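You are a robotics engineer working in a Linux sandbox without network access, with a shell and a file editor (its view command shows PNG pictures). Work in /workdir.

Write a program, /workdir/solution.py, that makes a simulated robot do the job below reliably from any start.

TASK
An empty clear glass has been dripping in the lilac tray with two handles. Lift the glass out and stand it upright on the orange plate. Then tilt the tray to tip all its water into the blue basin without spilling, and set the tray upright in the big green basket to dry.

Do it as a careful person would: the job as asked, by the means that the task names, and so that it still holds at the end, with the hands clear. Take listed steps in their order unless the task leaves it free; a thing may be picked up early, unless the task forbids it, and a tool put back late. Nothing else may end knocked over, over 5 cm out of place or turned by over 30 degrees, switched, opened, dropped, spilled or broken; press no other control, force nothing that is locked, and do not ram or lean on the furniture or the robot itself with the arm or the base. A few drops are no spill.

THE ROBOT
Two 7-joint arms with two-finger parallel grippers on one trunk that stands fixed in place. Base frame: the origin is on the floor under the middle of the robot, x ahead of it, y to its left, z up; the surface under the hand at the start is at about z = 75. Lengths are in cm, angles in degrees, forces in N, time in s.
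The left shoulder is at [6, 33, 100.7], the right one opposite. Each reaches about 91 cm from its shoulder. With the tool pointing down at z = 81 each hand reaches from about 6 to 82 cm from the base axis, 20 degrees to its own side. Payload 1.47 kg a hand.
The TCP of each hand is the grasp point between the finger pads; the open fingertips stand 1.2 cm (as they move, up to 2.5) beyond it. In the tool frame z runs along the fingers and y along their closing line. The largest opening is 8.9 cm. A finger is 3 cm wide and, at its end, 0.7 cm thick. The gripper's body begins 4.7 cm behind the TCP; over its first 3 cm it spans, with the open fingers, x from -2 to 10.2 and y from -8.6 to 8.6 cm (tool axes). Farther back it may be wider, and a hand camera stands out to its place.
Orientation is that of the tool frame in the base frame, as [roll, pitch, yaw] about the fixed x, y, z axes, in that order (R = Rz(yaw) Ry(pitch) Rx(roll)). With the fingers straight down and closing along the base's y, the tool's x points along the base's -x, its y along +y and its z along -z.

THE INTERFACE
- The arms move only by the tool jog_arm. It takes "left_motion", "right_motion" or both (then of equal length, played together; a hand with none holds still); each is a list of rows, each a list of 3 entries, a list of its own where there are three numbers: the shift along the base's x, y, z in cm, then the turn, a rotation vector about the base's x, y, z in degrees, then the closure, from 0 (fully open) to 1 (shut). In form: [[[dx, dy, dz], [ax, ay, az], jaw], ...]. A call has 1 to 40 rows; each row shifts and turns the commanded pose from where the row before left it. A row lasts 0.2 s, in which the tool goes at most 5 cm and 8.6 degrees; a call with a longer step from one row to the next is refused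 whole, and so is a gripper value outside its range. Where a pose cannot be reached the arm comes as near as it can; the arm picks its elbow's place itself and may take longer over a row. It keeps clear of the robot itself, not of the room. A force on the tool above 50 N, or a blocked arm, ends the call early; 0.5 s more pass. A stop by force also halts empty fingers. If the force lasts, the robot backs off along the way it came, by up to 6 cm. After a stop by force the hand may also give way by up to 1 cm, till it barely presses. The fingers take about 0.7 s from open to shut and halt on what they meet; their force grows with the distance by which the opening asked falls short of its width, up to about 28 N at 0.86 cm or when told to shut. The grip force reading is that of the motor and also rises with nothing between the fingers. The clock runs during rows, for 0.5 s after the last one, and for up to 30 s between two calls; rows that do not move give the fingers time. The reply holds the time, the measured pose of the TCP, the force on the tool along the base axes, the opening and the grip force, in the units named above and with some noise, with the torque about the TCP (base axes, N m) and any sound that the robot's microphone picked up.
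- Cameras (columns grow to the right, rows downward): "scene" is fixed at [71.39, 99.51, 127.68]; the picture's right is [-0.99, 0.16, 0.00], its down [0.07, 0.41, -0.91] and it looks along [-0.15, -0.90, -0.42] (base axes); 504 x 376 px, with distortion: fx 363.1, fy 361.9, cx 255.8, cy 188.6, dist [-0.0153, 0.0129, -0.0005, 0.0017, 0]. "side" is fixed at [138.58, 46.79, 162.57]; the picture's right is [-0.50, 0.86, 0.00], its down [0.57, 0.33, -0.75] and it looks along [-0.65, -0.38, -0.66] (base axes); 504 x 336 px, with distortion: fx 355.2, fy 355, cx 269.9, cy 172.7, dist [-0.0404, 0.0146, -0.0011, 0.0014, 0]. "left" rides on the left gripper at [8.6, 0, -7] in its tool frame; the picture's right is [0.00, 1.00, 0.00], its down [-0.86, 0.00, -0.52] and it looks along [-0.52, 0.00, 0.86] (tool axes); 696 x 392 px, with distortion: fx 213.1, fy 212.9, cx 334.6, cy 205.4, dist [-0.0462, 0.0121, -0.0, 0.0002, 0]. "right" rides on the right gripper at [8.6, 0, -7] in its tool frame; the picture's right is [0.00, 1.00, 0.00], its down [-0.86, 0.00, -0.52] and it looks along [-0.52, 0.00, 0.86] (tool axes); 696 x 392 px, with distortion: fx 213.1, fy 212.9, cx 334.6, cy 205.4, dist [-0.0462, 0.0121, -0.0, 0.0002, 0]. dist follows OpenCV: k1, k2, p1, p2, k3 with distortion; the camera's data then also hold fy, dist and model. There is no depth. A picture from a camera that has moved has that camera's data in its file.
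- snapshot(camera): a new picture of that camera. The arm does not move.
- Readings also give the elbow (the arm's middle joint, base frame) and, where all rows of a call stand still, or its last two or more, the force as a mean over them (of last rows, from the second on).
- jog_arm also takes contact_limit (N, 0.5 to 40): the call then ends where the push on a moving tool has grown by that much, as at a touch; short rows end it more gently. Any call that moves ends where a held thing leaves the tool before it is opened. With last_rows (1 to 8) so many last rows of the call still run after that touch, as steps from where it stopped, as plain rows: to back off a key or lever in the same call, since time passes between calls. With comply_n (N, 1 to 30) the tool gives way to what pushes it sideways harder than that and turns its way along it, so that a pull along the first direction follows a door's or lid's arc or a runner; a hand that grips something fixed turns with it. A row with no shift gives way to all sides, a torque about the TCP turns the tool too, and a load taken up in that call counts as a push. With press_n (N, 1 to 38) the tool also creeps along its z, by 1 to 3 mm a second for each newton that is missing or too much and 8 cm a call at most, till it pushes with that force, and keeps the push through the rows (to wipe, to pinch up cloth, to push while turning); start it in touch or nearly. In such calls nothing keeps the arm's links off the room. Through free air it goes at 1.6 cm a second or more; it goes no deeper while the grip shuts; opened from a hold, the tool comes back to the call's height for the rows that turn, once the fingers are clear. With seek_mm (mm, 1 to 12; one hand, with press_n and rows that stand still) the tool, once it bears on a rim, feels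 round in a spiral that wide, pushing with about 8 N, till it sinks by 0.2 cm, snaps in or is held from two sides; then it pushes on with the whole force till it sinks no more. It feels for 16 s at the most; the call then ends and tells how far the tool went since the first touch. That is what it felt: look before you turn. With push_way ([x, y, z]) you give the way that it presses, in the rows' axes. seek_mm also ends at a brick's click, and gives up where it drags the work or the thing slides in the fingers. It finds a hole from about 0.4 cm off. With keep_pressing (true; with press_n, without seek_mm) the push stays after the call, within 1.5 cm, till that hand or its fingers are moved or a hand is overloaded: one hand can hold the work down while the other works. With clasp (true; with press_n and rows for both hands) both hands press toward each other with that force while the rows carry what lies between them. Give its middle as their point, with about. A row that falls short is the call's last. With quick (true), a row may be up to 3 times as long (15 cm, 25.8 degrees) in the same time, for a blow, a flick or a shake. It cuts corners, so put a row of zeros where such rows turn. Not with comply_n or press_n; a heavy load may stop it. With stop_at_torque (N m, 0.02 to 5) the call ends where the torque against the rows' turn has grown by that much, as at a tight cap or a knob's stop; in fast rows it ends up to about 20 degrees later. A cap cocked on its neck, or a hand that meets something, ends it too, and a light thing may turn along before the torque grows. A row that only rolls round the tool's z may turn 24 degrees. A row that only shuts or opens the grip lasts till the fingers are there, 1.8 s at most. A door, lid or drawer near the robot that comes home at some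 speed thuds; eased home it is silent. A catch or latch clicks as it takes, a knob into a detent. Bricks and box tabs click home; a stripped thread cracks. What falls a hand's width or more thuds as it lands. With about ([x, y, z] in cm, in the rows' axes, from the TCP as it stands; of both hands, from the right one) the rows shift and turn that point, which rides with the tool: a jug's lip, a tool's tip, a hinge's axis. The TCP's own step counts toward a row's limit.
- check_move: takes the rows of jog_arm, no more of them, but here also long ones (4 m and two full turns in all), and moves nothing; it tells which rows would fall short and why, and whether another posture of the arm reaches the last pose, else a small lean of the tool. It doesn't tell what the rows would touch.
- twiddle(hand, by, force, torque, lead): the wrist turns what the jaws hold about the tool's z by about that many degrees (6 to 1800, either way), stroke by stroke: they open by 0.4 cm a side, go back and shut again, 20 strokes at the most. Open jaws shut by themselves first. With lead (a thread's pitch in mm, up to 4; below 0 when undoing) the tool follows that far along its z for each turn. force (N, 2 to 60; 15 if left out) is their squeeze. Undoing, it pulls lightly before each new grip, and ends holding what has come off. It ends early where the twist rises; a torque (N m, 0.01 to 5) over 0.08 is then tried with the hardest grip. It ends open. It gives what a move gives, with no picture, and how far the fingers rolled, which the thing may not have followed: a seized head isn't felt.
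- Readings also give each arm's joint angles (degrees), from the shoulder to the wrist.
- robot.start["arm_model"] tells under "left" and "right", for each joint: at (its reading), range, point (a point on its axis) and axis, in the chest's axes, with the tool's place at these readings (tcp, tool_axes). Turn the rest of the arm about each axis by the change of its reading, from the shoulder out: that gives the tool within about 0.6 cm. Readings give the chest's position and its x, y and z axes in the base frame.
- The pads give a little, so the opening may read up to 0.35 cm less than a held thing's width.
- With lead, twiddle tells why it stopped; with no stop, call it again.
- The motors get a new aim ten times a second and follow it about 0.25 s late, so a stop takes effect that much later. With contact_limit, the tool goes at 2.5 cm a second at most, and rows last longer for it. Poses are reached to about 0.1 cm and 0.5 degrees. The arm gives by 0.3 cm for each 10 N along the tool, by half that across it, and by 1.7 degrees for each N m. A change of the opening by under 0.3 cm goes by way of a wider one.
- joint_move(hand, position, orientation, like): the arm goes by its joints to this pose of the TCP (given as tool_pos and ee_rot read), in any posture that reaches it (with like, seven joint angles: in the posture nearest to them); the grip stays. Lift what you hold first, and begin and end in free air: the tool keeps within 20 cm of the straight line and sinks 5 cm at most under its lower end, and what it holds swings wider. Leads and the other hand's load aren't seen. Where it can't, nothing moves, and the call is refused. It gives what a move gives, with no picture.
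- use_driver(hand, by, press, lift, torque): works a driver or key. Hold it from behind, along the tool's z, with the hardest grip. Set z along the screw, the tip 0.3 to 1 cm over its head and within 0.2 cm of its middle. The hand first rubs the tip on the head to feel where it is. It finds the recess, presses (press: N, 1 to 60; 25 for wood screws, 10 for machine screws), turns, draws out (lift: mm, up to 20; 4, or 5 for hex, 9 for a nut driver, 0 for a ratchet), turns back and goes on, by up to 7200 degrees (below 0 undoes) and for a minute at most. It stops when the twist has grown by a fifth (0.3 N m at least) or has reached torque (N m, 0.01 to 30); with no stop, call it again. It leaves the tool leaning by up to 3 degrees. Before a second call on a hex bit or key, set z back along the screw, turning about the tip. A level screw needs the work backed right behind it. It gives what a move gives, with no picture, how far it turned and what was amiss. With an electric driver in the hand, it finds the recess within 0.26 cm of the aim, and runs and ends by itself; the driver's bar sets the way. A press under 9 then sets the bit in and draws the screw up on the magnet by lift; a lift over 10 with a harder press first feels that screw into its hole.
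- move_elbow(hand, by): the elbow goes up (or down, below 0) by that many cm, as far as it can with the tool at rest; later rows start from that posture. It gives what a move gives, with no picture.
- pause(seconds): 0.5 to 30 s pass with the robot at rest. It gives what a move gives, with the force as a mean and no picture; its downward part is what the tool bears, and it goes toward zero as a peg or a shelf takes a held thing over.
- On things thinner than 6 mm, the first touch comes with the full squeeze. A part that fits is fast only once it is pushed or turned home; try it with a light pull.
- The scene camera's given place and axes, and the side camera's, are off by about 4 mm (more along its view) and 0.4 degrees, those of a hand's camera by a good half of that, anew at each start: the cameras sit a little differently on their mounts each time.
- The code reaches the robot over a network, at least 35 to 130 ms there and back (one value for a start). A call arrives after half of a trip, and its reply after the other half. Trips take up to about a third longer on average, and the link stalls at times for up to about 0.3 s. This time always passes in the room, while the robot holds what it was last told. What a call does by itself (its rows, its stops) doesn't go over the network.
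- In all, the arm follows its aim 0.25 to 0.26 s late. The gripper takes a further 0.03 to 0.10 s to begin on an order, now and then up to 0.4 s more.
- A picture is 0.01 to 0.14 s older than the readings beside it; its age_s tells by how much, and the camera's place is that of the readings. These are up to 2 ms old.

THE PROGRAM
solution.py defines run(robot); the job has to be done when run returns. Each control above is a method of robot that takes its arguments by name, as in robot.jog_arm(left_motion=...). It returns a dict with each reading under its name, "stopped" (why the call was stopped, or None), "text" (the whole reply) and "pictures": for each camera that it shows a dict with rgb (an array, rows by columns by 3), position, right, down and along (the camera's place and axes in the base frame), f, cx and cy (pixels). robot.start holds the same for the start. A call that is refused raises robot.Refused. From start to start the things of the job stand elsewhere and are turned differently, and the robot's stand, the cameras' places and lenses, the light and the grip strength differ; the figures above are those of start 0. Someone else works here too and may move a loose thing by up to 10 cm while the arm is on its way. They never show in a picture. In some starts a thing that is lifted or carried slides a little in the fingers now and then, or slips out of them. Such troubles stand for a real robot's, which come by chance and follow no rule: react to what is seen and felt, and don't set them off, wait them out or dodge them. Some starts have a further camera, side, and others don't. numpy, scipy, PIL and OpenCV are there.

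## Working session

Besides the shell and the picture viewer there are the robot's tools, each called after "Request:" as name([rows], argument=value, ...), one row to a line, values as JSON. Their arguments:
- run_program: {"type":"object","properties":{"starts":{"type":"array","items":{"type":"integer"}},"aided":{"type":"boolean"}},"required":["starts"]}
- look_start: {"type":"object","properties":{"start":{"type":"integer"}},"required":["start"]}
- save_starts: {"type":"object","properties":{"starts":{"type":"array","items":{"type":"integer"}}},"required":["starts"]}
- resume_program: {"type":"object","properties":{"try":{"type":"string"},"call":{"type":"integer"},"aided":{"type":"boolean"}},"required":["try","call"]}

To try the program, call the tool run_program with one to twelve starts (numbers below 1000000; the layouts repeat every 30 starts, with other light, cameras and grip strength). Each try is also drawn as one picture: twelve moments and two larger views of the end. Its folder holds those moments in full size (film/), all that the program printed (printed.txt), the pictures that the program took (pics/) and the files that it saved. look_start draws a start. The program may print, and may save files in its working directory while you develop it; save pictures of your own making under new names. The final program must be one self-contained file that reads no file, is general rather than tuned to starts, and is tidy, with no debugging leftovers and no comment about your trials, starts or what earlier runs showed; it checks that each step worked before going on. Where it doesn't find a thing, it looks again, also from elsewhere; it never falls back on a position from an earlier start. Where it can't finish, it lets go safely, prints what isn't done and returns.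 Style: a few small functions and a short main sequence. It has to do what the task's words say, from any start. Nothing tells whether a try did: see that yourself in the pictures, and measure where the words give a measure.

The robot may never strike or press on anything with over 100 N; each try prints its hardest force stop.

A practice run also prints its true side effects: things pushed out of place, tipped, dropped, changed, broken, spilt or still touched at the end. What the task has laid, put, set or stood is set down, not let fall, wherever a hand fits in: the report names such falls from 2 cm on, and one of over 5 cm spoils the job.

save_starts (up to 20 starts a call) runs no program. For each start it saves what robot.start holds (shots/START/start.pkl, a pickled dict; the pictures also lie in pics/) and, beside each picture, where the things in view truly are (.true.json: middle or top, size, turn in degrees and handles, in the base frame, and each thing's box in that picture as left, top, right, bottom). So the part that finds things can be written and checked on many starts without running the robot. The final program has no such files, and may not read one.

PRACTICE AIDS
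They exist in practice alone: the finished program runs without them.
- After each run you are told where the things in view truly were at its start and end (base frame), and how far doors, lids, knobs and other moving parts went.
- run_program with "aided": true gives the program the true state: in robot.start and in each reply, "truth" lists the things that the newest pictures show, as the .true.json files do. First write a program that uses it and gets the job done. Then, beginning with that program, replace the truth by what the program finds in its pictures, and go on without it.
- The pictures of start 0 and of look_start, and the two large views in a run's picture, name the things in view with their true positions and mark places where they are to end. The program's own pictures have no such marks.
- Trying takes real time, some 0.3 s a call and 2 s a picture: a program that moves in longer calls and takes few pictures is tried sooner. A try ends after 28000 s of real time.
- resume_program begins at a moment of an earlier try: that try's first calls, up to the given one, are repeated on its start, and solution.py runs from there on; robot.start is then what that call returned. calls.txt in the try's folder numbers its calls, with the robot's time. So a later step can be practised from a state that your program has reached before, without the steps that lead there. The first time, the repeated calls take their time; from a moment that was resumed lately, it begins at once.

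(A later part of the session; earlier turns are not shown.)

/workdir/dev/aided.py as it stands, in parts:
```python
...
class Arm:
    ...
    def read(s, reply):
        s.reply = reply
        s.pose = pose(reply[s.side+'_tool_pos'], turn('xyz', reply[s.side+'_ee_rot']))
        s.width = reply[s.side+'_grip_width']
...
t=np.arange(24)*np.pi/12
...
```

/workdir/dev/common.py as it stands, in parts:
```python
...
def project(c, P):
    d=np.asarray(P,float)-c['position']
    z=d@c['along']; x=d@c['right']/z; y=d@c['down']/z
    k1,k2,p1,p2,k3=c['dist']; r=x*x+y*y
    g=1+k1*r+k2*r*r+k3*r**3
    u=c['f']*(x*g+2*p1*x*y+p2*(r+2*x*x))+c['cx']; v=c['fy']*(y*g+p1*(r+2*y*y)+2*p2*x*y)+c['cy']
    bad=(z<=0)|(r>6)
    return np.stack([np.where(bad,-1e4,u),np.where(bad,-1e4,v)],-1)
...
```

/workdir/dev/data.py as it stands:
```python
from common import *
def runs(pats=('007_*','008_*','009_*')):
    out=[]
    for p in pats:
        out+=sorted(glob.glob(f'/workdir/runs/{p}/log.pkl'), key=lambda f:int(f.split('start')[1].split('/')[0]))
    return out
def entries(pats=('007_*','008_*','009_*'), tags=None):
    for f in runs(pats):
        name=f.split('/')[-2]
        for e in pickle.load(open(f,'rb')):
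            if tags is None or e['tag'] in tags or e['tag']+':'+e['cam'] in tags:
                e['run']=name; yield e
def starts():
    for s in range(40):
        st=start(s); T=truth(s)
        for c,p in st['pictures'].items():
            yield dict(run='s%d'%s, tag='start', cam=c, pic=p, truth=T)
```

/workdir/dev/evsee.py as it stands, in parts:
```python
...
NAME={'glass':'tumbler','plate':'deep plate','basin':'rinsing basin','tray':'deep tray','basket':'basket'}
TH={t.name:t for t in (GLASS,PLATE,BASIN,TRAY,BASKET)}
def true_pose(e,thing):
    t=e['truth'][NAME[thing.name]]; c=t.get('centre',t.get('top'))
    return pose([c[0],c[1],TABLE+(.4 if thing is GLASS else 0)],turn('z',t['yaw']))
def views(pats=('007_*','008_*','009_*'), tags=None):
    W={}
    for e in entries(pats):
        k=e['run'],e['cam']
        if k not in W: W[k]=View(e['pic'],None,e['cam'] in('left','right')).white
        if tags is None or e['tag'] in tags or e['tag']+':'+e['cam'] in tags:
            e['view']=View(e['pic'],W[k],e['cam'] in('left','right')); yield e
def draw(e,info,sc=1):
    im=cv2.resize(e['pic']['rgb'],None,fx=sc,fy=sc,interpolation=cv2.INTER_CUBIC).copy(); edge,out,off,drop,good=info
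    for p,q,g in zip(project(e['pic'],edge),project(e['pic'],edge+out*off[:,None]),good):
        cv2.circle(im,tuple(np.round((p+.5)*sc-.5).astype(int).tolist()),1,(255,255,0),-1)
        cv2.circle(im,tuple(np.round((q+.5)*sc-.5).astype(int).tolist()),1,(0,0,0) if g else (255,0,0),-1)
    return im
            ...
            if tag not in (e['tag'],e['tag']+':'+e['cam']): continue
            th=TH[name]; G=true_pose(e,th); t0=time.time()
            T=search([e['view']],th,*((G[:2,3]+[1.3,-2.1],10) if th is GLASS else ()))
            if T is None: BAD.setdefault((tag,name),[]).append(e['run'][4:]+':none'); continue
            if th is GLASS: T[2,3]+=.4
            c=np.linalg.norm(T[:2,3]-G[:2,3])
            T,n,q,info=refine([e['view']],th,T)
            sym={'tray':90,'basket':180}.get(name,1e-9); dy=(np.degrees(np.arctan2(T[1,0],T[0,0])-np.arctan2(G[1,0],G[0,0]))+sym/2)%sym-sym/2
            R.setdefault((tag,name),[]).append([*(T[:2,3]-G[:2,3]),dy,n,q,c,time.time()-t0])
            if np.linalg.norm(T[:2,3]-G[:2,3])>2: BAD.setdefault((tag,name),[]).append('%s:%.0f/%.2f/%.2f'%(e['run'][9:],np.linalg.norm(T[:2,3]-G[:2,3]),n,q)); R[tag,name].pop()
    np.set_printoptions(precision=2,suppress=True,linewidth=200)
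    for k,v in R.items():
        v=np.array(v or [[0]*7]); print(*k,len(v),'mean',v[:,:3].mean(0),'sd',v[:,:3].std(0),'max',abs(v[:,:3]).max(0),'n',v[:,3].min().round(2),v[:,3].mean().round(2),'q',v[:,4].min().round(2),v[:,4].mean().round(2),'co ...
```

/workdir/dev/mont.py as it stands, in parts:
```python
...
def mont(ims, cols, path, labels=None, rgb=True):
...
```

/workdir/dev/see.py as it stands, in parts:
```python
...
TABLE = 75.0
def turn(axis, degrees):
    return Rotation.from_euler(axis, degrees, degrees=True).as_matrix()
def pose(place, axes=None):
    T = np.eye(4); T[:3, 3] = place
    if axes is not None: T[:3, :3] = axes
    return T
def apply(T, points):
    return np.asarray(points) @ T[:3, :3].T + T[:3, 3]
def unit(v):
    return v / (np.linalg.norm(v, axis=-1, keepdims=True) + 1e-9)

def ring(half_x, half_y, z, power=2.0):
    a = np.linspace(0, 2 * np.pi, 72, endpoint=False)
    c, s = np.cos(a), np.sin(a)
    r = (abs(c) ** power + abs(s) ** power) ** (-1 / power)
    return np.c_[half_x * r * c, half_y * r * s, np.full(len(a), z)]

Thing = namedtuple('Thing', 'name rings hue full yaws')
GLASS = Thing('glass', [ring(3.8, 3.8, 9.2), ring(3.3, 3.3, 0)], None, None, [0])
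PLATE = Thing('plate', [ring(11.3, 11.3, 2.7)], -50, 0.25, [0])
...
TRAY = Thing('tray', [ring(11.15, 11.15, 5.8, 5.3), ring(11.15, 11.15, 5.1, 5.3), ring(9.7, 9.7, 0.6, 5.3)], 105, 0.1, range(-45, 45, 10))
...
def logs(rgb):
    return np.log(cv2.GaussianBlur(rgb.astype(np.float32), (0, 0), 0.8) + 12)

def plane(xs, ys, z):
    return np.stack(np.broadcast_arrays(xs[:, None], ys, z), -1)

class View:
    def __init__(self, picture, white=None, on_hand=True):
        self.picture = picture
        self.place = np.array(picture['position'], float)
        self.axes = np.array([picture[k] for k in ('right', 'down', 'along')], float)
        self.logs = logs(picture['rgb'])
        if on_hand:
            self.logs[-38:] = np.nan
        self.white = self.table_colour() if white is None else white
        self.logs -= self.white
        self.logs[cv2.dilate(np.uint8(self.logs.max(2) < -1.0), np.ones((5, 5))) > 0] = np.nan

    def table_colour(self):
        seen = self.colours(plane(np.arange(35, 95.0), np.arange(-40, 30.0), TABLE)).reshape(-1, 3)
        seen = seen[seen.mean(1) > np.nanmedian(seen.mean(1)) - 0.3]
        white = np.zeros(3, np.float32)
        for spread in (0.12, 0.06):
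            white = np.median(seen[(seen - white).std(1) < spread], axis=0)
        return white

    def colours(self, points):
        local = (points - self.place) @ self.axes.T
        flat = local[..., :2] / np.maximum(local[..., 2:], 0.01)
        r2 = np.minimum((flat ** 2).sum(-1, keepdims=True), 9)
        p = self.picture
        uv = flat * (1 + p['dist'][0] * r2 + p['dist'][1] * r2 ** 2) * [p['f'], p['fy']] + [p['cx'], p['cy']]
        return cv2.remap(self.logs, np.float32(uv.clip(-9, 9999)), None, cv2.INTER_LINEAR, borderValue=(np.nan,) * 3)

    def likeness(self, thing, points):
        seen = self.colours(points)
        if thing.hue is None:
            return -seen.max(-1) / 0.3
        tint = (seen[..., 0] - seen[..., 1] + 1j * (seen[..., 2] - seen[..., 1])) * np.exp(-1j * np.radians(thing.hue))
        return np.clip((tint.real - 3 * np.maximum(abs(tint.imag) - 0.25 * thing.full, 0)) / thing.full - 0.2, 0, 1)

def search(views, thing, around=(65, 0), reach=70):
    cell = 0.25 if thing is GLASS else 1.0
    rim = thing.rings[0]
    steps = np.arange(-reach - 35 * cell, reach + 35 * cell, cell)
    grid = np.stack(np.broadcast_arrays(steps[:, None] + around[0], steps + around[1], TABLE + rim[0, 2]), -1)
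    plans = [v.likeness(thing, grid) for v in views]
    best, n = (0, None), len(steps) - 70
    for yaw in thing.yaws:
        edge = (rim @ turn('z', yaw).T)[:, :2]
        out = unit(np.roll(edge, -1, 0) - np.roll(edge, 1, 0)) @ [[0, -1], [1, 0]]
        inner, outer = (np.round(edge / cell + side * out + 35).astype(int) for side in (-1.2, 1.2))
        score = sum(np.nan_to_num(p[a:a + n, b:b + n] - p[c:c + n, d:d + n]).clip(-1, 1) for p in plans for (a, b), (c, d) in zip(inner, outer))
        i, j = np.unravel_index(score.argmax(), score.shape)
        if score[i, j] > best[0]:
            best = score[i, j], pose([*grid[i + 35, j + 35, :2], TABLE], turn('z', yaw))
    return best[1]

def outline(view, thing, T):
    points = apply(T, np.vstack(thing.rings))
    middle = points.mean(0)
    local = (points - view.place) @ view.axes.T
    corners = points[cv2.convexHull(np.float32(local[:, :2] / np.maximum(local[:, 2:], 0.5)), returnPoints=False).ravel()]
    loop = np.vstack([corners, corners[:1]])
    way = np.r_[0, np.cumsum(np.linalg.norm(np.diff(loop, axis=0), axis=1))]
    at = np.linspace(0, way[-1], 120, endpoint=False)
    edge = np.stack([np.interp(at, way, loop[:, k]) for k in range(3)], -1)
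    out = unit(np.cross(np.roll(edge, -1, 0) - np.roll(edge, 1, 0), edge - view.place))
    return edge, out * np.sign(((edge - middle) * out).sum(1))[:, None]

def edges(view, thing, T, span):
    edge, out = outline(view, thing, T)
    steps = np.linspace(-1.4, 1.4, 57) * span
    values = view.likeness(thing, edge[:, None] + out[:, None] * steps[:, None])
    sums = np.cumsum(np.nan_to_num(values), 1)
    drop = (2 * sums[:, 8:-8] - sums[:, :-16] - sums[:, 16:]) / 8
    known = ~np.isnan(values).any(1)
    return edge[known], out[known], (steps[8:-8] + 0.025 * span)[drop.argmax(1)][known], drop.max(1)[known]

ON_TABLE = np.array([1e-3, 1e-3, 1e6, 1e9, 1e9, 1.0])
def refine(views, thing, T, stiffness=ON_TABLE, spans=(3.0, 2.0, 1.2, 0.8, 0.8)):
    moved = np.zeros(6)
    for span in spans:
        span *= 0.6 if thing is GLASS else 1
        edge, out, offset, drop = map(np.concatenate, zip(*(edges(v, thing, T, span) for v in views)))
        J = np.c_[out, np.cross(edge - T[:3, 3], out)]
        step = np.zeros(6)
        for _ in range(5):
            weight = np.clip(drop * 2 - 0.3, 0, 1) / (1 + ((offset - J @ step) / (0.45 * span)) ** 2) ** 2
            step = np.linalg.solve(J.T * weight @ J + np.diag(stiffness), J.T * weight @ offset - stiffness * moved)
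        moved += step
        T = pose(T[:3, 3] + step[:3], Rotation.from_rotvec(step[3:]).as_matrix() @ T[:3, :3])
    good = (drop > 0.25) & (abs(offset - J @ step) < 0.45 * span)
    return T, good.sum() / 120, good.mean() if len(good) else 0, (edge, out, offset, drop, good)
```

View /workdir/dev/v/m1.png

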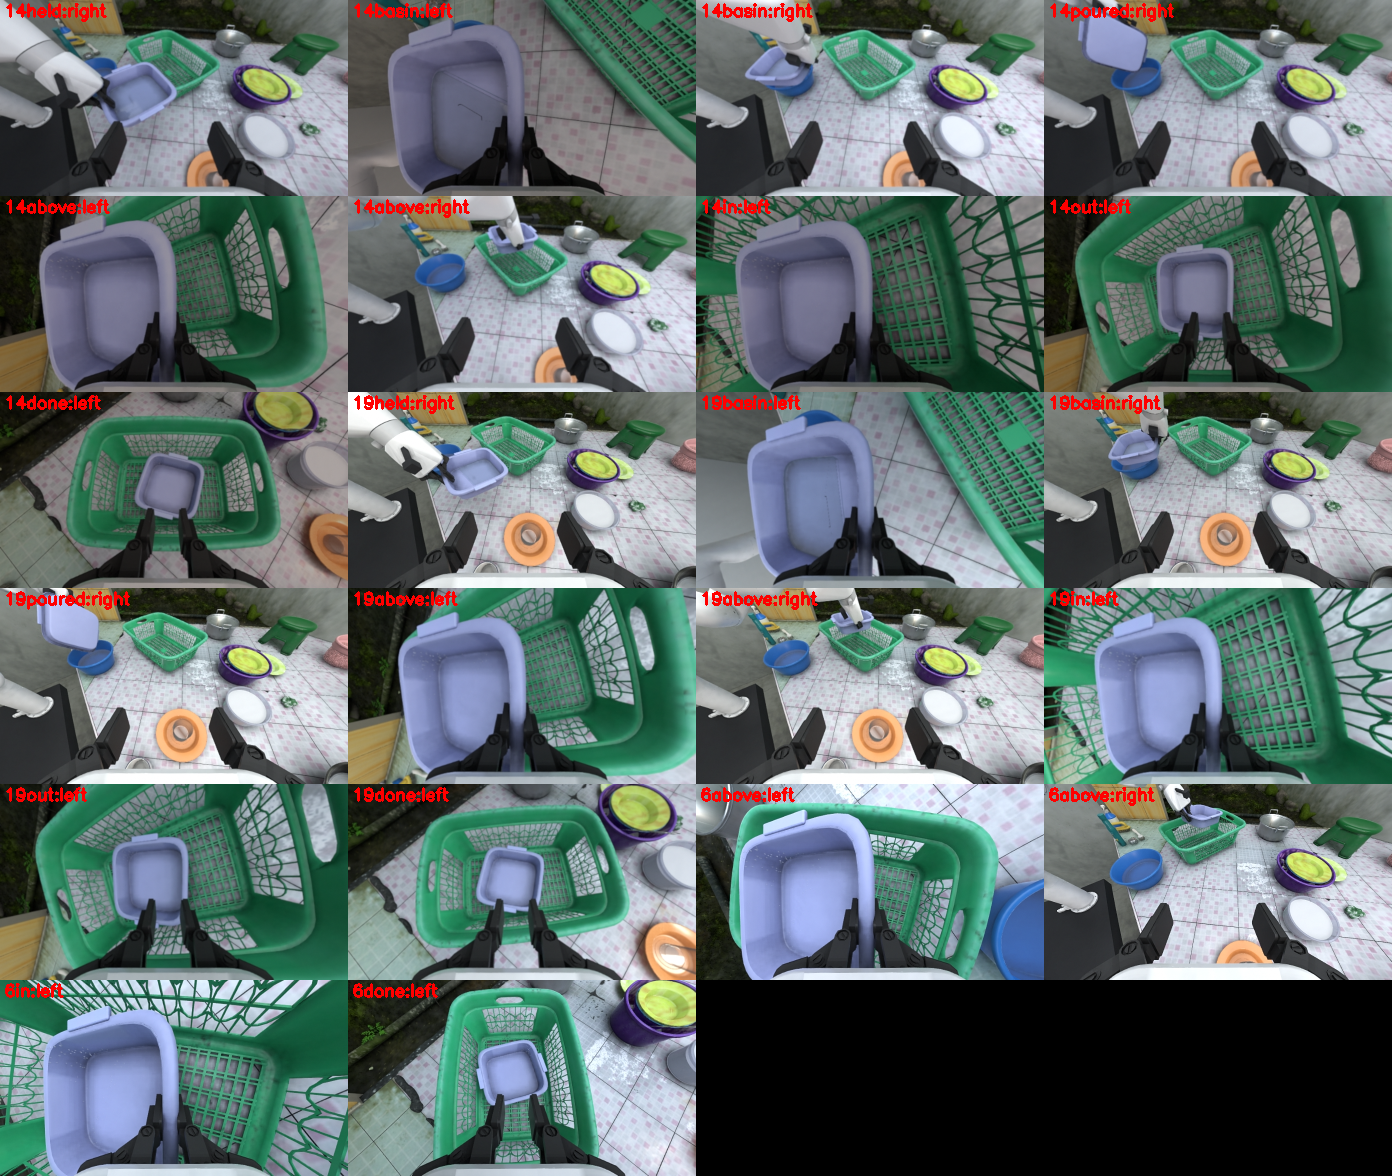

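```bash
cd /workdir/dev; python - <<'E'
s=open('see.py').read()
a=s.index('def search'); b=s.index('def outline')
s=s[:a]+'''def search(views, thing, around=(65, 0), reach=70):
    cell = 0.25 if thing is GLASS else 1.0
    rim = thing.rings[0]
    steps = np.arange(-reach - 35 * cell, reach + 35 * cell, cell)
    grid = plane(steps + around[0], steps + around[1], TABLE + rim[0, 2])
    plans, n, scores = [v.likeness(thing, grid) for v in views], len(steps) - 70, []
    for yaw in thing.yaws:
        edge = (rim @ turn('z', yaw).T)[:, :2]
        out = unit(np.roll(edge, -1, 0) - np.roll(edge, 1, 0)) @ [[0, -1], [1, 0]]
        inner, outer = (np.round(edge / cell + side * out + 35).astype(int) for side in (-1.2, 1.2))
        scores.append(sum(np.nan_to_num(p[a:a + n, b:b + n] - p[c:c + n, d:d + n]).clip(-1, 1) for p in plans for (a, b), (c, d) in zip(inner, outer)))
    best, which = np.max(scores, 0).astype(np.float32), np.argmax(scores, 0)
    peaks = np.argwhere(best == cv2.dilate(best, np.ones((5, 5))))
    peaks = peaks[np.argsort(-best[tuple(peaks.T)])[:6]]
    return [pose([*grid[i + 35, j + 35, :2], TABLE], turn('z', thing.yaws[which[i, j]])) for i, j in peaks]

'''+s[b:]
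open('see.py','w').write(s)
s=open('evsee.py').read()
s=s.replace("T=search(","C=search(").replace("            if T is None: BAD.setdefault((tag,name),[]).append(e['run'][4:]+':none'); continue\n            if th is GLASS: T[2,3]+=.4\n            c=np.linalg.norm(T[:2,3]-G[:2,3])\n            T,n,q,info=refine([e['view']],th,T)\n",
"""            F=[refine([e['view']],th,T) for T in C]; T,n,q,info=max(F,key=lambda f:f[1])
            c=max([0]+[f[1] for f in F if np.linalg.norm(f[0][:2,3]-G[:2,3])>3])
""").replace("'coarse',v[:,5].max().round(1)","'wrong',v[:,5].max().round(2),'t',v[:,6].mean().round(2)")
open('evsee.py','w').write(s)
E
python evsee.py over/glass stood/glass over/tray plate/plate start:right/plate start:right/tray start:left/tray start:left/basin park/tray park/basin park/basket basket/basket  tray/tray tray2/tray watch/basin watch/basket watch/tray basin:right/basin above:right/basket done/basket 2>&1 | cut -c1-250 | head -30
cat > evheld.py <<'E'
from evsee import *
def aim(heading, lean, roll=0.0): return turn('z', heading) @ turn('x', roll) @ turn('y', -lean) @ np.diag([1.0, -1.0, -1.0])
hold=pose([0,-10.05,4.6],aim(0,25,19))
E={}
for e in views(tags=['held','basin:left','basin:right','above','in','done','poured']): E.setdefault((e['run'],e['tag']),{})[e['cam']]=e
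R={}
for (run,tag),d in E.items():
    for cams in (['left'],['left','right'],['right']):
        if not all(c in d for c in cams) or (cams==['right'] and tag!='poured'): continue
        e=d[cams[0]]; t=e['truth']['deep tray']; T0=e['poses']['left']@np.linalg.inv(hold); st=np.array([.05,.05,.05,3,3,3.])
        if tag=='done': T0=pose(np.array(t['centre'])+[1,-1,-3.1],turn('z',t['yaw']+5))
        T,n,q,_=refine([d[c]['view'] for c in cams],TRAY,T0,st)
        R.setdefault((tag,*cams),[]).append([*(apply(T,[0,0,3.1])-t['centre']),np.degrees(np.arccos(T[2,2]))-t['tilt'],t['tilt'],n,q,np.linalg.norm(apply(T0,[0,0,3.1])-t['centre'])])
np.set_printoptions(precision=2,suppress=True,linewidth=200)
for k,v in R.items():
    v=np.array(v); print(*k,len(v),'mean',v[:,:4].mean(0),'sd',v[:,:4].std(0),'max',abs(v[:,:5]).max(0),'n',v[:,5].min().round(2),v[:,5].mean().round(2),'q',v[:,6].min().round(2),'open-loop',v[:,7].max().round(1))
E
python evheld.py
```

```text
park tray 25 mean [ 0.08  0.08 -0.16] sd [0.23 0.27 1.18] max [0.52 0.68 5.68] n 0.57 0.79 q 0.63 0.85 wrong 0.28 t 0.27 BAD 0
park basin 25 mean [ 0.09  0.09 -0.  ] sd [0.13 0.2  0.  ] max [0.29 0.41 0.  ] n 0.45 0.78 q 0.78 0.99 wrong 0.15 t 0.13 BAD 0
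park basket 25 mean [ 0.07  0.06 -0.02] sd [0.23 0.28 0.38] max [0.46 0.65 0.9 ] n 0.25 0.47 q 0.61 0.85 wrong 0.38 t 0.68 BAD 0
over glass 27 mean [-0.04  0.02 -0.  ] sd [0.22 0.21 0.  ] max [0.46 0.49 0.  ] n 0.33 0.88 q 0.33 0.88 wrong 0.35 t 0.13 BAD 0
over tray 27 mean [-0.02  0.05 -0.08] sd [0.22 0.2  0.37] max [0.58 0.39 1.  ] n 0.47 0.78 q 0.62 0.81 wrong 0.28 t 0.27 BAD 0
plate plate 25 mean [ 0.   -0.01  0.  ] sd [0.23 0.19 0.  ] max [0.4  0.46 0.  ] n 0.3 0.76 q 0.66 0.96 wrong 0.26 t 0.13 BAD 0
stood glass 24 mean [ 0.02 -0.01  0.  ] sd [0.2  0.16 0.  ] max [0.37 0.31 0.  ] n 0.58 0.92 q 0.58 0.92 wrong 0.34 t 0.12 BAD 1 7:4/0.24/0.24
watch basin 25 mean [-0.06  0.17 -0.  ] sd [0.39 0.47 0.  ] max [1.42 1.14 0.  ] n 0.72 0.81 q 0.72 0.82 wrong 0.12 t 0.13 BAD 0
watch basket 25 mean [-0.08 -0.01 -0.12] sd [0.33 0.28 0.42] max [0.94 0.58 0.76] n 0.46 0.58 q 0.76 0.88 wrong 0.39 t 0.62 BAD 0
watch tray 25 mean [-0.03  0.06  0.08] sd [0.28 0.35 0.72] max [0.81 1.33 2.99] n 0.49 0.7 q 0.58 0.79 wrong 0.24 t 0.24 BAD 0
basket basket 25 mean [ 0.01  0.09 -0.05] sd [0.22 0.18 0.3 ] max [0.52 0.49 0.71] n 0.44 0.73 q 0.55 0.96 wrong 0.42 t 0.62 BAD 0
tray tray 26 mean [-0.05  0.02  0.28] sd [0.16 0.18 0.81] max [0.3  0.5  3.65] n 0.45 0.62 q 0.6 0.83 wrong 0.24 t 0.25 BAD 0
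tray2 tray 26 mean [-0.06  0.08  0.23] sd [0.2  0.17 0.32] max [0.52 0.51 0.84] n 0.41 0.61 q 0.56 0.86 wrong 0.38 t 0.25 BAD 0
basin:right basin 25 mean [-0.07  0.09 -0.  ] sd [0.37 0.37 0.  ] max [1.3  0.85 0.  ] n 0.19 0.31 q 0.2 0.36 wrong 0.12 t 0.12 BAD 0
above:right basket 25 mean [-0.05 -0.   -0.23] sd [0.33 0.27 0.4 ] max [0.91 0.52 0.9 ] n 0.46 0.57 q 0.61 0.75 wrong 0.38 t 0.63 BAD 0
done basket 24 mean [0.04 0.07 0.05] sd [0.2  0.16 0.44] max [0.47 0.44 1.16] n 0.48 0.66 q 0.81 0.97 wrong 0.42 t 0.64 BAD 1 11:11/0.34/0.61
start:right plate 24 mean [-0.41  0.14  0.  ] sd [0.24 0.27 0.  ] max [0.87 0.7  0.  ] n 0.62 0.85 q 0.69 0.96 wrong 0.02 t 0.12 BAD 0
start:right tray 24 mean [-0.29 -0.04 -0.1 ] sd [0.22 0.22 0.29] max [0.66 0.59 0.72] n 0.62 0.79 q 0.64 0.82 wrong 0.28 t 0.25 BAD 0
start:left tray 24 mean [-0.23  0.04 -0.13] sd [0.24 0.37 0.53] max [0.76 0.94 1.53] n 0.48 0.72 q 0.53 0.77 wrong 0.26 t 0.28 BAD 0
start:left basin 24 mean [-0.2  -0.15  0.  ] sd [0.22 0.15 0.  ] max [0.52 0.49 0.  ] n 0.69 0.94 q 0.69 0.96 wrong 0.12 t 0.13 BAD 0
held left 25 mean [ 0.06 -0.16  0.11  0.7 ] sd [0.45 0.21 0.59 2.24] max [ 1.86  0.61  1.46  5.57 10.  ] n 0.32 0.42 q 0.83 open-loop 1.2
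held left right 25 mean [-0.15  0.04  0.33  1.57] sd [0.28 0.23 0.39 1.69] max [ 1.11  0.52  1.4   5.65 10.  ] n 0.81 1.0 q 0.66 open-loop 1.2
basin left 25 mean [0.35 0.06 0.5  1.63] sd [0.34 0.41 0.55 1.89] max [ 0.88  1.43  1.27  5.17 12.  ] n 0.4 0.46 q 0.82 open-loop 1.7
basin left right 25 mean [ 0.03  0.35 -0.2  -0.92] sd [0.28 0.56 0.42 1.26] max [ 0.89  2.02  1.57  2.99 12.  ] n 0.72 0.93 q 0.55 open-loop 1.7
poured left 1 mean [ 0.24 -0.41 -0.27 -3.26] sd [0. 0. 0. 0.] max [  0.24   0.41   0.27   3.26 110.  ] n 0.0 0.0 q 0.0 open-loop 0.5
poured left right 1 mean [0.23 0.53 0.21 3.3 ] sd [0. 0. 0. 0.] max [  0.23   0.53   0.21   3.3  110.  ] n 0.48 0.48 q 0.66 open-loop 0.5
poured right 25 mean [ 0.    0.65 -0.06  1.74] sd [0.36 0.27 0.3  2.49] max [  0.88   1.07   0.7    7.9  112.  ] n 0.49 0.6 q 0.64 open-loop 1.8
above left 25 mean [ 0.21  0.33  0.11 -0.12] sd [0.26 0.37 0.71 2.02] max [ 0.75  1.47  2.65  5.82 12.  ] n 0.17 0.3 q 0.84 open-loop 2.5
above left right 25 mean [0.12 0.37 0.55 2.89] sd [0.68 0.62 0.68 3.79] max [ 1.37  2.21  3.12 12.25 12.  ] n 0.23 0.47 q 0.34 open-loop 2.5
in left 25 mean [ 0.16 -0.16  0.43  1.87] sd [0.32 0.49 0.57 1.9 ] max [ 0.94  1.52  1.52  4.95 10.  ] n 0.33 0.43 q 0.82 open-loop 2.8
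done left 25 mean [ 0.27  0.06 -0.94  2.43] sd [0.33 0.18 0.4  2.  ] max [0.82 0.55 1.51 7.19 0.  ] n 0.64 0.72 q 0.81 open-loop 1.4
```

```bash
cd /workdir/dev; python - <<'E'
s=open('see.py').read()
a=s.index('ON_TABLE =')
s=s[:a]+'''ON_TABLE = np.array([1e-3, 1e-3, 1e6, 1e9, 1e9, 1.0])
def refine(views, thing, T, stiffness=ON_TABLE, pivot=(0, 0, 0), spans=(3.0, 2.0, 1.2, 0.8, 0.8)):
    moved = np.zeros(6); view = views[0]
    for span in spans:
        span *= 0.6 if thing is GLASS else 1
        edge, out, offset, drop = map(np.concatenate, zip(*(edges(v, thing, T, span) for v in views)))
        about = apply(T, pivot)
        J = np.c_[out, np.cross(edge - about, out)]
        step = np.zeros(6)
        for _ in range(5):
            weight = np.clip(drop * 2 - 0.3, 0, 1) / (1 + ((offset - J @ step) / (0.45 * span)) ** 2) ** 2
            step = np.linalg.solve(J.T * weight @ J + np.diag(stiffness), J.T * weight @ offset - stiffness * moved)
        moved += step
        T = pose(about + step[:3], Rotation.from_rotvec(step[3:]).as_matrix()) @ pose(-about) @ T
    good = (drop > 0.25) & (abs(offset - J @ step) < 0.45 * span)
    n = good.sum()
    if thing.hue is not None and len(edge):
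        beyond = np.nan_to_num(view.likeness(thing, edge[:, None] + out[:, None] * np.linspace(1.5, 3.5, 9)[:, None])).mean(1) > 0.3
        n = (good & ~beyond).sum() - beyond.sum()
    return T, n / 120, good.mean() if len(good) else 0, (edge, out, offset, drop, good)
'''
s=s.replace("[ring(3.8, 3.8, 9.2), ring(3.3, 3.3, 0)]","[ring(3.8, 3.8, 9.6), ring(3.3, 3.3, 0.4)]")
open('see.py','w').write(s)
s=open('evsee.py').read().replace("TABLE+(.4 if thing is GLASS else 0)","TABLE"); open('evsee.py','w').write(s)
s=open('evheld.py').read()
s=s.replace("st=np.array([.05,.05,.05,3,3,3.])","st=np.array([float(sys.argv[1])]*3+[float(sys.argv[2])]*3)").replace("TRAY,T0,st)","TRAY,T0,st,(0,-10.4,5.4))").replace("(['left'],['left','right'],['right'])","(['left'],['right'])").replace("'done',","")
open('evheld.py','w').write(s)
E
python evsee.py over/glass stood/glass over/tray plate/plate start:right/plate start:right/tray park/tray park/basin park/basket basket/basket  tray/tray tray2/tray watch/basin watch/basket basin:right/basin above:right/basket done/basket 2>&1 | cut -c1-250 | sed 's/mean.*max/max/' | head -30; for k in "2 14" "8 14"; do python evheld.py $k | grep -v "poured left"; done
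```

```text
park tray 25 max [0.52 0.68 5.68] n 0.5 0.73 q 0.63 0.85 wrong 0.19 t 0.26 BAD 0
park basin 25 max [0.29 0.41 0.  ] n 0.45 0.78 q 0.78 0.99 wrong 0.07 t 0.12 BAD 0
park basket 25 max [0.46 0.65 0.9 ] n 0.25 0.47 q 0.61 0.85 wrong 0.3 t 0.64 BAD 0
over glass 27 max [0.46 0.46 0.  ] n 0.38 0.95 q 0.38 0.95 wrong 0.36 t 0.11 BAD 0
over tray 27 max [0.58 0.39 1.  ] n 0.47 0.78 q 0.62 0.81 wrong 0.1 t 0.26 BAD 0
plate plate 25 max [0.4  0.46 0.  ] n 0.3 0.76 q 0.66 0.96 wrong 0.26 t 0.13 BAD 0
stood glass 24 max [0.39 0.38 0.  ] n 0.95 1.0 q 0.95 1.0 wrong 0.31 t 0.12 BAD 1 7:4/0.25/0.25
watch basin 25 max [1.42 1.14 0.  ] n 0.72 0.81 q 0.72 0.82 wrong 0.0 t 0.13 BAD 0
watch basket 25 max [0.94 0.58 0.76] n 0.46 0.58 q 0.76 0.88 wrong 0.24 t 0.63 BAD 0
basket basket 25 max [0.52 0.49 0.71] n 0.44 0.73 q 0.55 0.96 wrong 0.22 t 0.65 BAD 0
tray tray 26 max [0.3  0.5  3.65] n 0.45 0.62 q 0.6 0.83 wrong 0.18 t 0.27 BAD 0
tray2 tray 26 max [0.52 0.51 0.84] n 0.34 0.6 q 0.56 0.86 wrong 0.06 t 0.28 BAD 0
basin:right basin 25 max [1.3  0.85 0.  ] n 0.19 0.31 q 0.2 0.36 wrong 0.08 t 0.14 BAD 0
above:right basket 25 max [0.91 0.52 0.9 ] n 0.46 0.57 q 0.61 0.75 wrong 0.31 t 0.67 BAD 0
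done basket 25 max [0.47 0.72 1.16] n 0.33 0.65 q 0.41 0.95 wrong 0.24 t 0.64 BAD 0
start:right plate 24 max [0.87 0.7  0.  ] n 0.62 0.85 q 0.69 0.96 wrong 0.0 t 0.12 BAD 0
start:right tray 24 max [0.66 0.59 0.72] n 0.62 0.79 q 0.64 0.82 wrong 0.22 t 0.26 BAD 0
held left 25 mean [ 0.07 -0.04  0.01  0.1 ] sd [0.12 0.2  0.17 0.81] max [ 0.32  0.57  0.45  2.29 10.  ] n 0.34 0.42 q 0.77 open-loop 1.2
basin left 25 mean [-0.04  0.03  0.08 -0.24] sd [0.2  0.2  0.19 0.61] max [ 0.57  0.58  0.72  1.39 12.  ] n 0.32 0.47 q 0.6 open-loop 1.7
poured right 25 mean [-0.13  0.51 -0.26 -2.44] sd [0.3  0.33 0.22 2.46] max [  0.87   1.28   0.66   8.08 112.  ] n 0.3 0.44 q 0.6 open-loop 1.8
above left 25 mean [-0.17  0.16  0.25  0.17] sd [0.39 0.2  0.68 1.49] max [ 1.19  0.66  3.02  4.61 12.  ] n 0.16 0.28 q 0.8 open-loop 2.5
in left 25 mean [-0.14  0.1   0.2   0.22] sd [0.28 0.17 0.53 0.99] max [ 1.16  0.53  2.34  2.96 10.  ] n 0.13 0.41 q 0.43 open-loop 2.8
held left 25 mean [0.05 0.01 0.   0.03] sd [0.09 0.16 0.17 0.79] max [ 0.19  0.46  0.47  2.15 10.  ] n 0.34 0.42 q 0.77 open-loop 1.2
basin left 25 mean [-0.09 -0.01  0.09 -0.13] sd [0.26 0.19 0.19 0.89] max [ 1.13  0.69  0.74  2.81 12.  ] n 0.25 0.46 q 0.48 open-loop 1.7
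poured right 25 mean [-0.06  0.39 -0.19 -2.33] sd [0.24 0.44 0.22 3.3 ] max [  0.52   1.26   0.62   8.18 112.  ] n 0.21 0.42 q 0.52 open-loop 1.8
above left 25 mean [-0.26  0.12  0.27  0.25] sd [0.41 0.2  0.68 1.52] max [ 1.47  0.56  3.02  4.41 12.  ] n 0.16 0.27 q 0.74 open-loop 2.5
in left 25 mean [-0.17  0.07  0.22  0.24] sd [0.32 0.16 0.57 1.05] max [ 1.37  0.4   2.48  3.42 10.  ] n 0.16 0.4 q 0.36 open-loop 2.8
```

```bash
cd /workdir/dev; cat > drawheld.py <<'E'
from evsee import *
def aim(heading, lean, roll=0.0): return turn('z', heading) @ turn('x', roll) @ turn('y', -lean) @ np.diag([1.0, -1.0, -1.0])
hold=pose([0,-10.05,4.6],aim(0,25,19)); L=[]
for e in views(tags=['above:left','in']):
    t=e['truth']['deep tray']; T0=e['poses']['left']@np.linalg.inv(hold)
    T,n,q,info=refine([e['view']],TRAY,T0,np.array([2,2,2,14,14,14.]),(0,-10.4,5.4))
    L.append((np.linalg.norm(apply(T,[0,0,3.1])-t['centre']),n,t['tilt'],e['run'],draw(e,info)[:,:460]))
L.sort(key=lambda l:-l[0]); mont([l[4] for l in L[:6]],3,'/workdir/dev/v/m1.png',['%.1f %.2f %d %s'%l[:4] for l in L[:6]])
E
python drawheld.py
```

```text
(no output)
```

View /workdir/dev/v/m1.png

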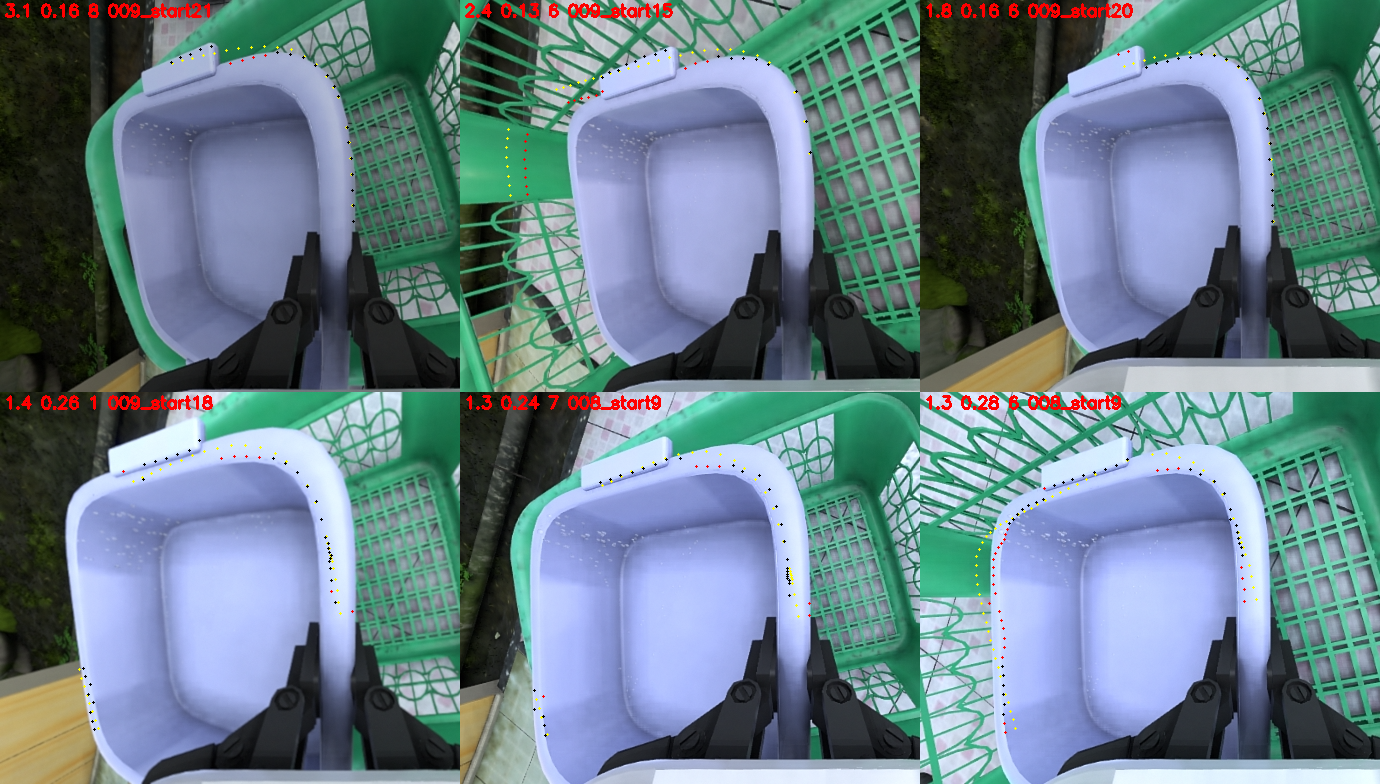

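```bash
cd /workdir/dev; python - <<'E'
from evsee import *
W=[]
for e in starts():
    if e['cam'] in('left','right'):
        w=np.exp(View(e['pic']).white)-12; W.append((w[2],e['run'],e['cam'],w.round(),e['pic']['rgb'],e))
W.sort(key=lambda w:-w[0])
print([(w[1],w[2][0],int(w[0])) for w in W[:14]],[(w[1],w[2][0],int(w[0])) for w in W[-5:]])
mont([cv2.resize(w[4],None,fx=.66,fy=.66,interpolation=cv2.INTER_AREA) for w in W[:4]+W[-2:]],3,'/workdir/dev/v/m1.png',[w[1]+w[2] for w in W[:4]+W[-2:]])
E
```

```text
[('s25', 'r', 253), ('s34', 'l', 251), ('s16', 'l', 249), ('s0', 'r', 248), ('s30', 'l', 247), ('s9', 'l', 245), ('s38', 'l', 244), ('s37', 'r', 238), ('s21', 'r', 236), ('s18', 'l', 236), ('s6', 'l', 234), ('s29', 'r', 233), ('s28', 'l', 231), ('s29', 'l', 230)] [('s26', 'r', 179), ('s39', 'r', 175), ('s31', 'r', 175), ('s13', 'r', 160), ('s14', 'l', 148)]
```

View /workdir/dev/v/m1.png

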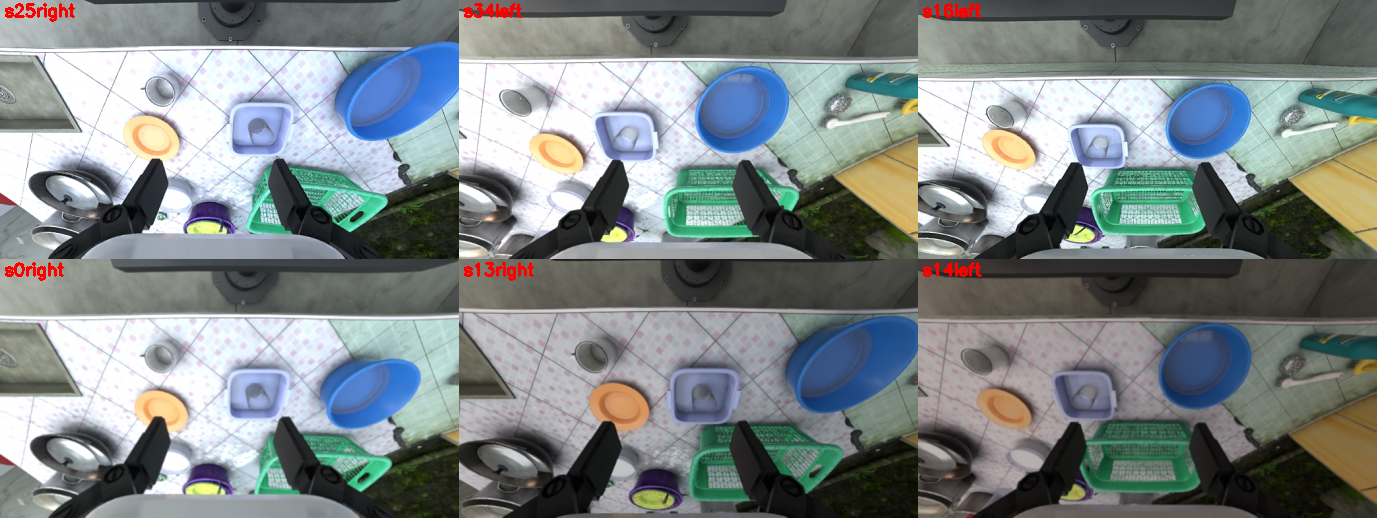

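```bash
cd /workdir/dev; python - <<'E'
s=open('see.py').read()
a=s.index("        if on_hand:\n            self.logs[-38:]"); b=s.index('    def table_colour')
s=s[:a]+'''        if on_hand:
            v, u = np.indices(self.logs.shape[:2])
            fingers = (v > picture['cy']) & (abs(u - picture['cx']) < 120 + v - picture['cy'])
            dark = cv2.dilate(np.uint8(self.logs.max(2) < np.log(75)), np.ones((5, 5))) > 0
            self.logs[dark & fingers | (v > 0.9 * len(v))] = np.nan
        self.white = self.table_colour() if white is None else white

'''+s[b:]
s=s.replace('''    def likeness(self, thing, points):
        seen = self.colours(points)
''','''    def likeness(self, thing, points, glare=False):
        seen = self.colours(points)
        clipped = glare and thing is TRAY and seen[..., 2] > np.log(261)
        seen = seen - self.white
''').replace("/ thing.full - 0.2, 0, 1)","/ thing.full - 0.2 + 9 * clipped, 0, 1)")
s=s.replace("out[:, None] * steps[:, None])","out[:, None] * steps[:, None], True)")
open('see.py','w').write(s)
s=open('evsee.py').read()
s=s.replace("    for e in entries(pats):\n","    for e in (starts() if os.environ.get('ST') else entries(pats)):\n").replace("e['run'][9:]","e['run'][-2:]").replace("            th=TH[name]; G","            if NAME[name] not in e['truth']: continue\n            th=TH[name]; G")
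open('evsee.py','w').write(s)
E
python evsee.py over/glass over/tray plate/plate park/tray park/basket basket/basket  tray/tray tray2/tray watch/basin watch/basket basin:right/basin above:right/basket done/basket 2>&1 | cut -c1-250 | sed 's/mean.*max/max/' | head -30; ST=1 python evsee.py start:right/plate start:right/tray start:left/tray start:left/basin 2>&1 | cut -c1-250 | sed 's/mean.*max/max/' | head;  python evheld.py 2 14 | grep -v "poured left"
```

```text
park tray 25 max [0.46 0.65 1.97] n 0.28 0.69 q 0.57 0.81 wrong 0.2 t 0.23 BAD 0
park basket 25 max [0.47 0.64 0.62] n 0.42 0.57 q 0.7 0.86 wrong 0.35 t 0.52 BAD 0
over glass 27 max [0.46 0.5  0.  ] n 0.38 0.95 q 0.38 0.95 wrong 0.36 t 0.1 BAD 0
over tray 27 max [0.57 0.39 0.76] n 0.47 0.73 q 0.5 0.75 wrong 0.21 t 0.23 BAD 0
plate plate 25 max [0.4  0.45 0.  ] n 0.3 0.75 q 0.74 0.96 wrong 0.26 t 0.12 BAD 0
watch basin 25 max [1.42 1.15 0.  ] n 0.72 0.82 q 0.72 0.82 wrong 0.16 t 0.12 BAD 0
watch basket 25 max [0.94 0.63 0.85] n 0.49 0.63 q 0.49 0.63 wrong 0.18 t 0.54 BAD 0
basket basket 25 max [0.57 0.64 0.9 ] n 0.48 0.85 q 0.54 0.94 wrong 0.25 t 0.52 BAD 0
tray tray 26 max [0.33 0.43 1.47] n 0.4 0.6 q 0.51 0.78 wrong 0.29 t 0.23 BAD 0
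tray2 tray 26 max [0.51 1.27 2.2 ] n 0.28 0.54 q 0.5 0.81 wrong 0.24 t 0.22 BAD 0
basin:right basin 25 max [1.24 0.84 0.  ] n 0.22 0.33 q 0.22 0.33 wrong 0.16 t 0.11 BAD 0
above:right basket 25 max [0.91 0.53 1.04] n 0.48 0.62 q 0.48 0.62 wrong 0.3 t 0.52 BAD 0
done basket 25 max [0.7  0.8  1.36] n 0.48 0.82 q 0.53 0.93 wrong 0.31 t 0.54 BAD 0
start:right plate 40 max [0.87 0.71 0.  ] n 0.62 0.85 q 0.69 0.96 wrong 0.15 t 0.11 BAD 0
start:right tray 39 max [0.67 0.62 1.35] n 0.53 0.76 q 0.55 0.79 wrong 0.23 t 0.24 BAD 1 25:36/0.14/0.34
start:left tray 40 max [0.77 0.71 1.7 ] n 0.28 0.68 q 0.47 0.74 wrong 0.21 t 0.24 BAD 0
start:left basin 40 max [0.52 0.6  0.  ] n 0.69 0.94 q 0.69 0.96 wrong 0.0 t 0.11 BAD 0
held left 25 mean [ 0.05  0.02  0.03 -0.16] sd [0.12 0.13 0.16 0.68] max [ 0.25  0.32  0.45  1.66 10.  ] n 0.42 0.49 q 0.76 open-loop 1.2
basin left 25 mean [-0.05  0.01  0.1  -0.28] sd [0.12 0.11 0.18 0.6 ] max [ 0.27  0.29  0.72  1.41 12.  ] n 0.45 0.47 q 0.82 open-loop 1.7
poured right 25 mean [-0.12  0.53 -0.27 -2.98] sd [0.33 0.39 0.23 2.21] max [  0.88   1.25   0.78   7.36 112.  ] n 0.44 0.53 q 0.59 open-loop 1.8
above left 25 mean [-0.08  0.09  0.12  0.12] sd [0.16 0.15 0.24 0.82] max [ 0.42  0.37  0.74  2.53 12.  ] n 0.44 0.48 q 0.82 open-loop 2.5
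in left 25 mean [-0.06  0.08  0.1   0.35] sd [0.16 0.15 0.26 0.77] max [ 0.41  0.34  0.89  2.38 10.  ] n 0.43 0.48 q 0.73 open-loop 2.8
```

```bash
cd /workdir/dev; cat > worst.py <<'E'
from evsee import *
jobs=[a.split('/') for a in sys.argv[3:]]; L=[]; K=int(sys.argv[1]); sc=float(sys.argv[2])
for e in views(tags=[j[0] for j in jobs]):
    for tag,name in jobs:
        if tag not in (e['tag'],e['tag']+':'+e['cam']) or NAME[name] not in e['truth']: continue
        th=TH[name]; G=true_pose(e,th); T,n,q,info=refine([e['view']],th,G)
        uv=project(e['pic'],G[:3,3]+[0,0,th.rings[0][0,2]])*sc; w,h=460,380
        M=np.round(np.array([[1,0,uv[0]-w/2],[0,1,uv[1]-h/2]]))
        L.append((n,'%s %s %.2f %.2f n%.2f'%(e['run'][-3:],tag,*(T[:2,3]-G[:2,3]),n),cv2.warpAffine(draw(e,info,sc),M,(w,h),flags=cv2.WARP_INVERSE_MAP)))
L.sort(key=lambda l:l[0]); mont([l[2] for l in L[:K]],3,os.environ.get('OUT','/workdir/dev/v/m1.png'),[l[1] for l in L[:K]])
E
python worst.py 3 1.3 tray2/tray; OUT=v/m2.png ST=1 python worst.py 3 3 start:right/tray start:left/tray; python -c "
import cv2,numpy as np
cv2.imwrite('v/m1.png',np.vstack([cv2.imread('v/m1.png'),cv2.imread('v/m2.png')]))"
```

```text
(no output)
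```

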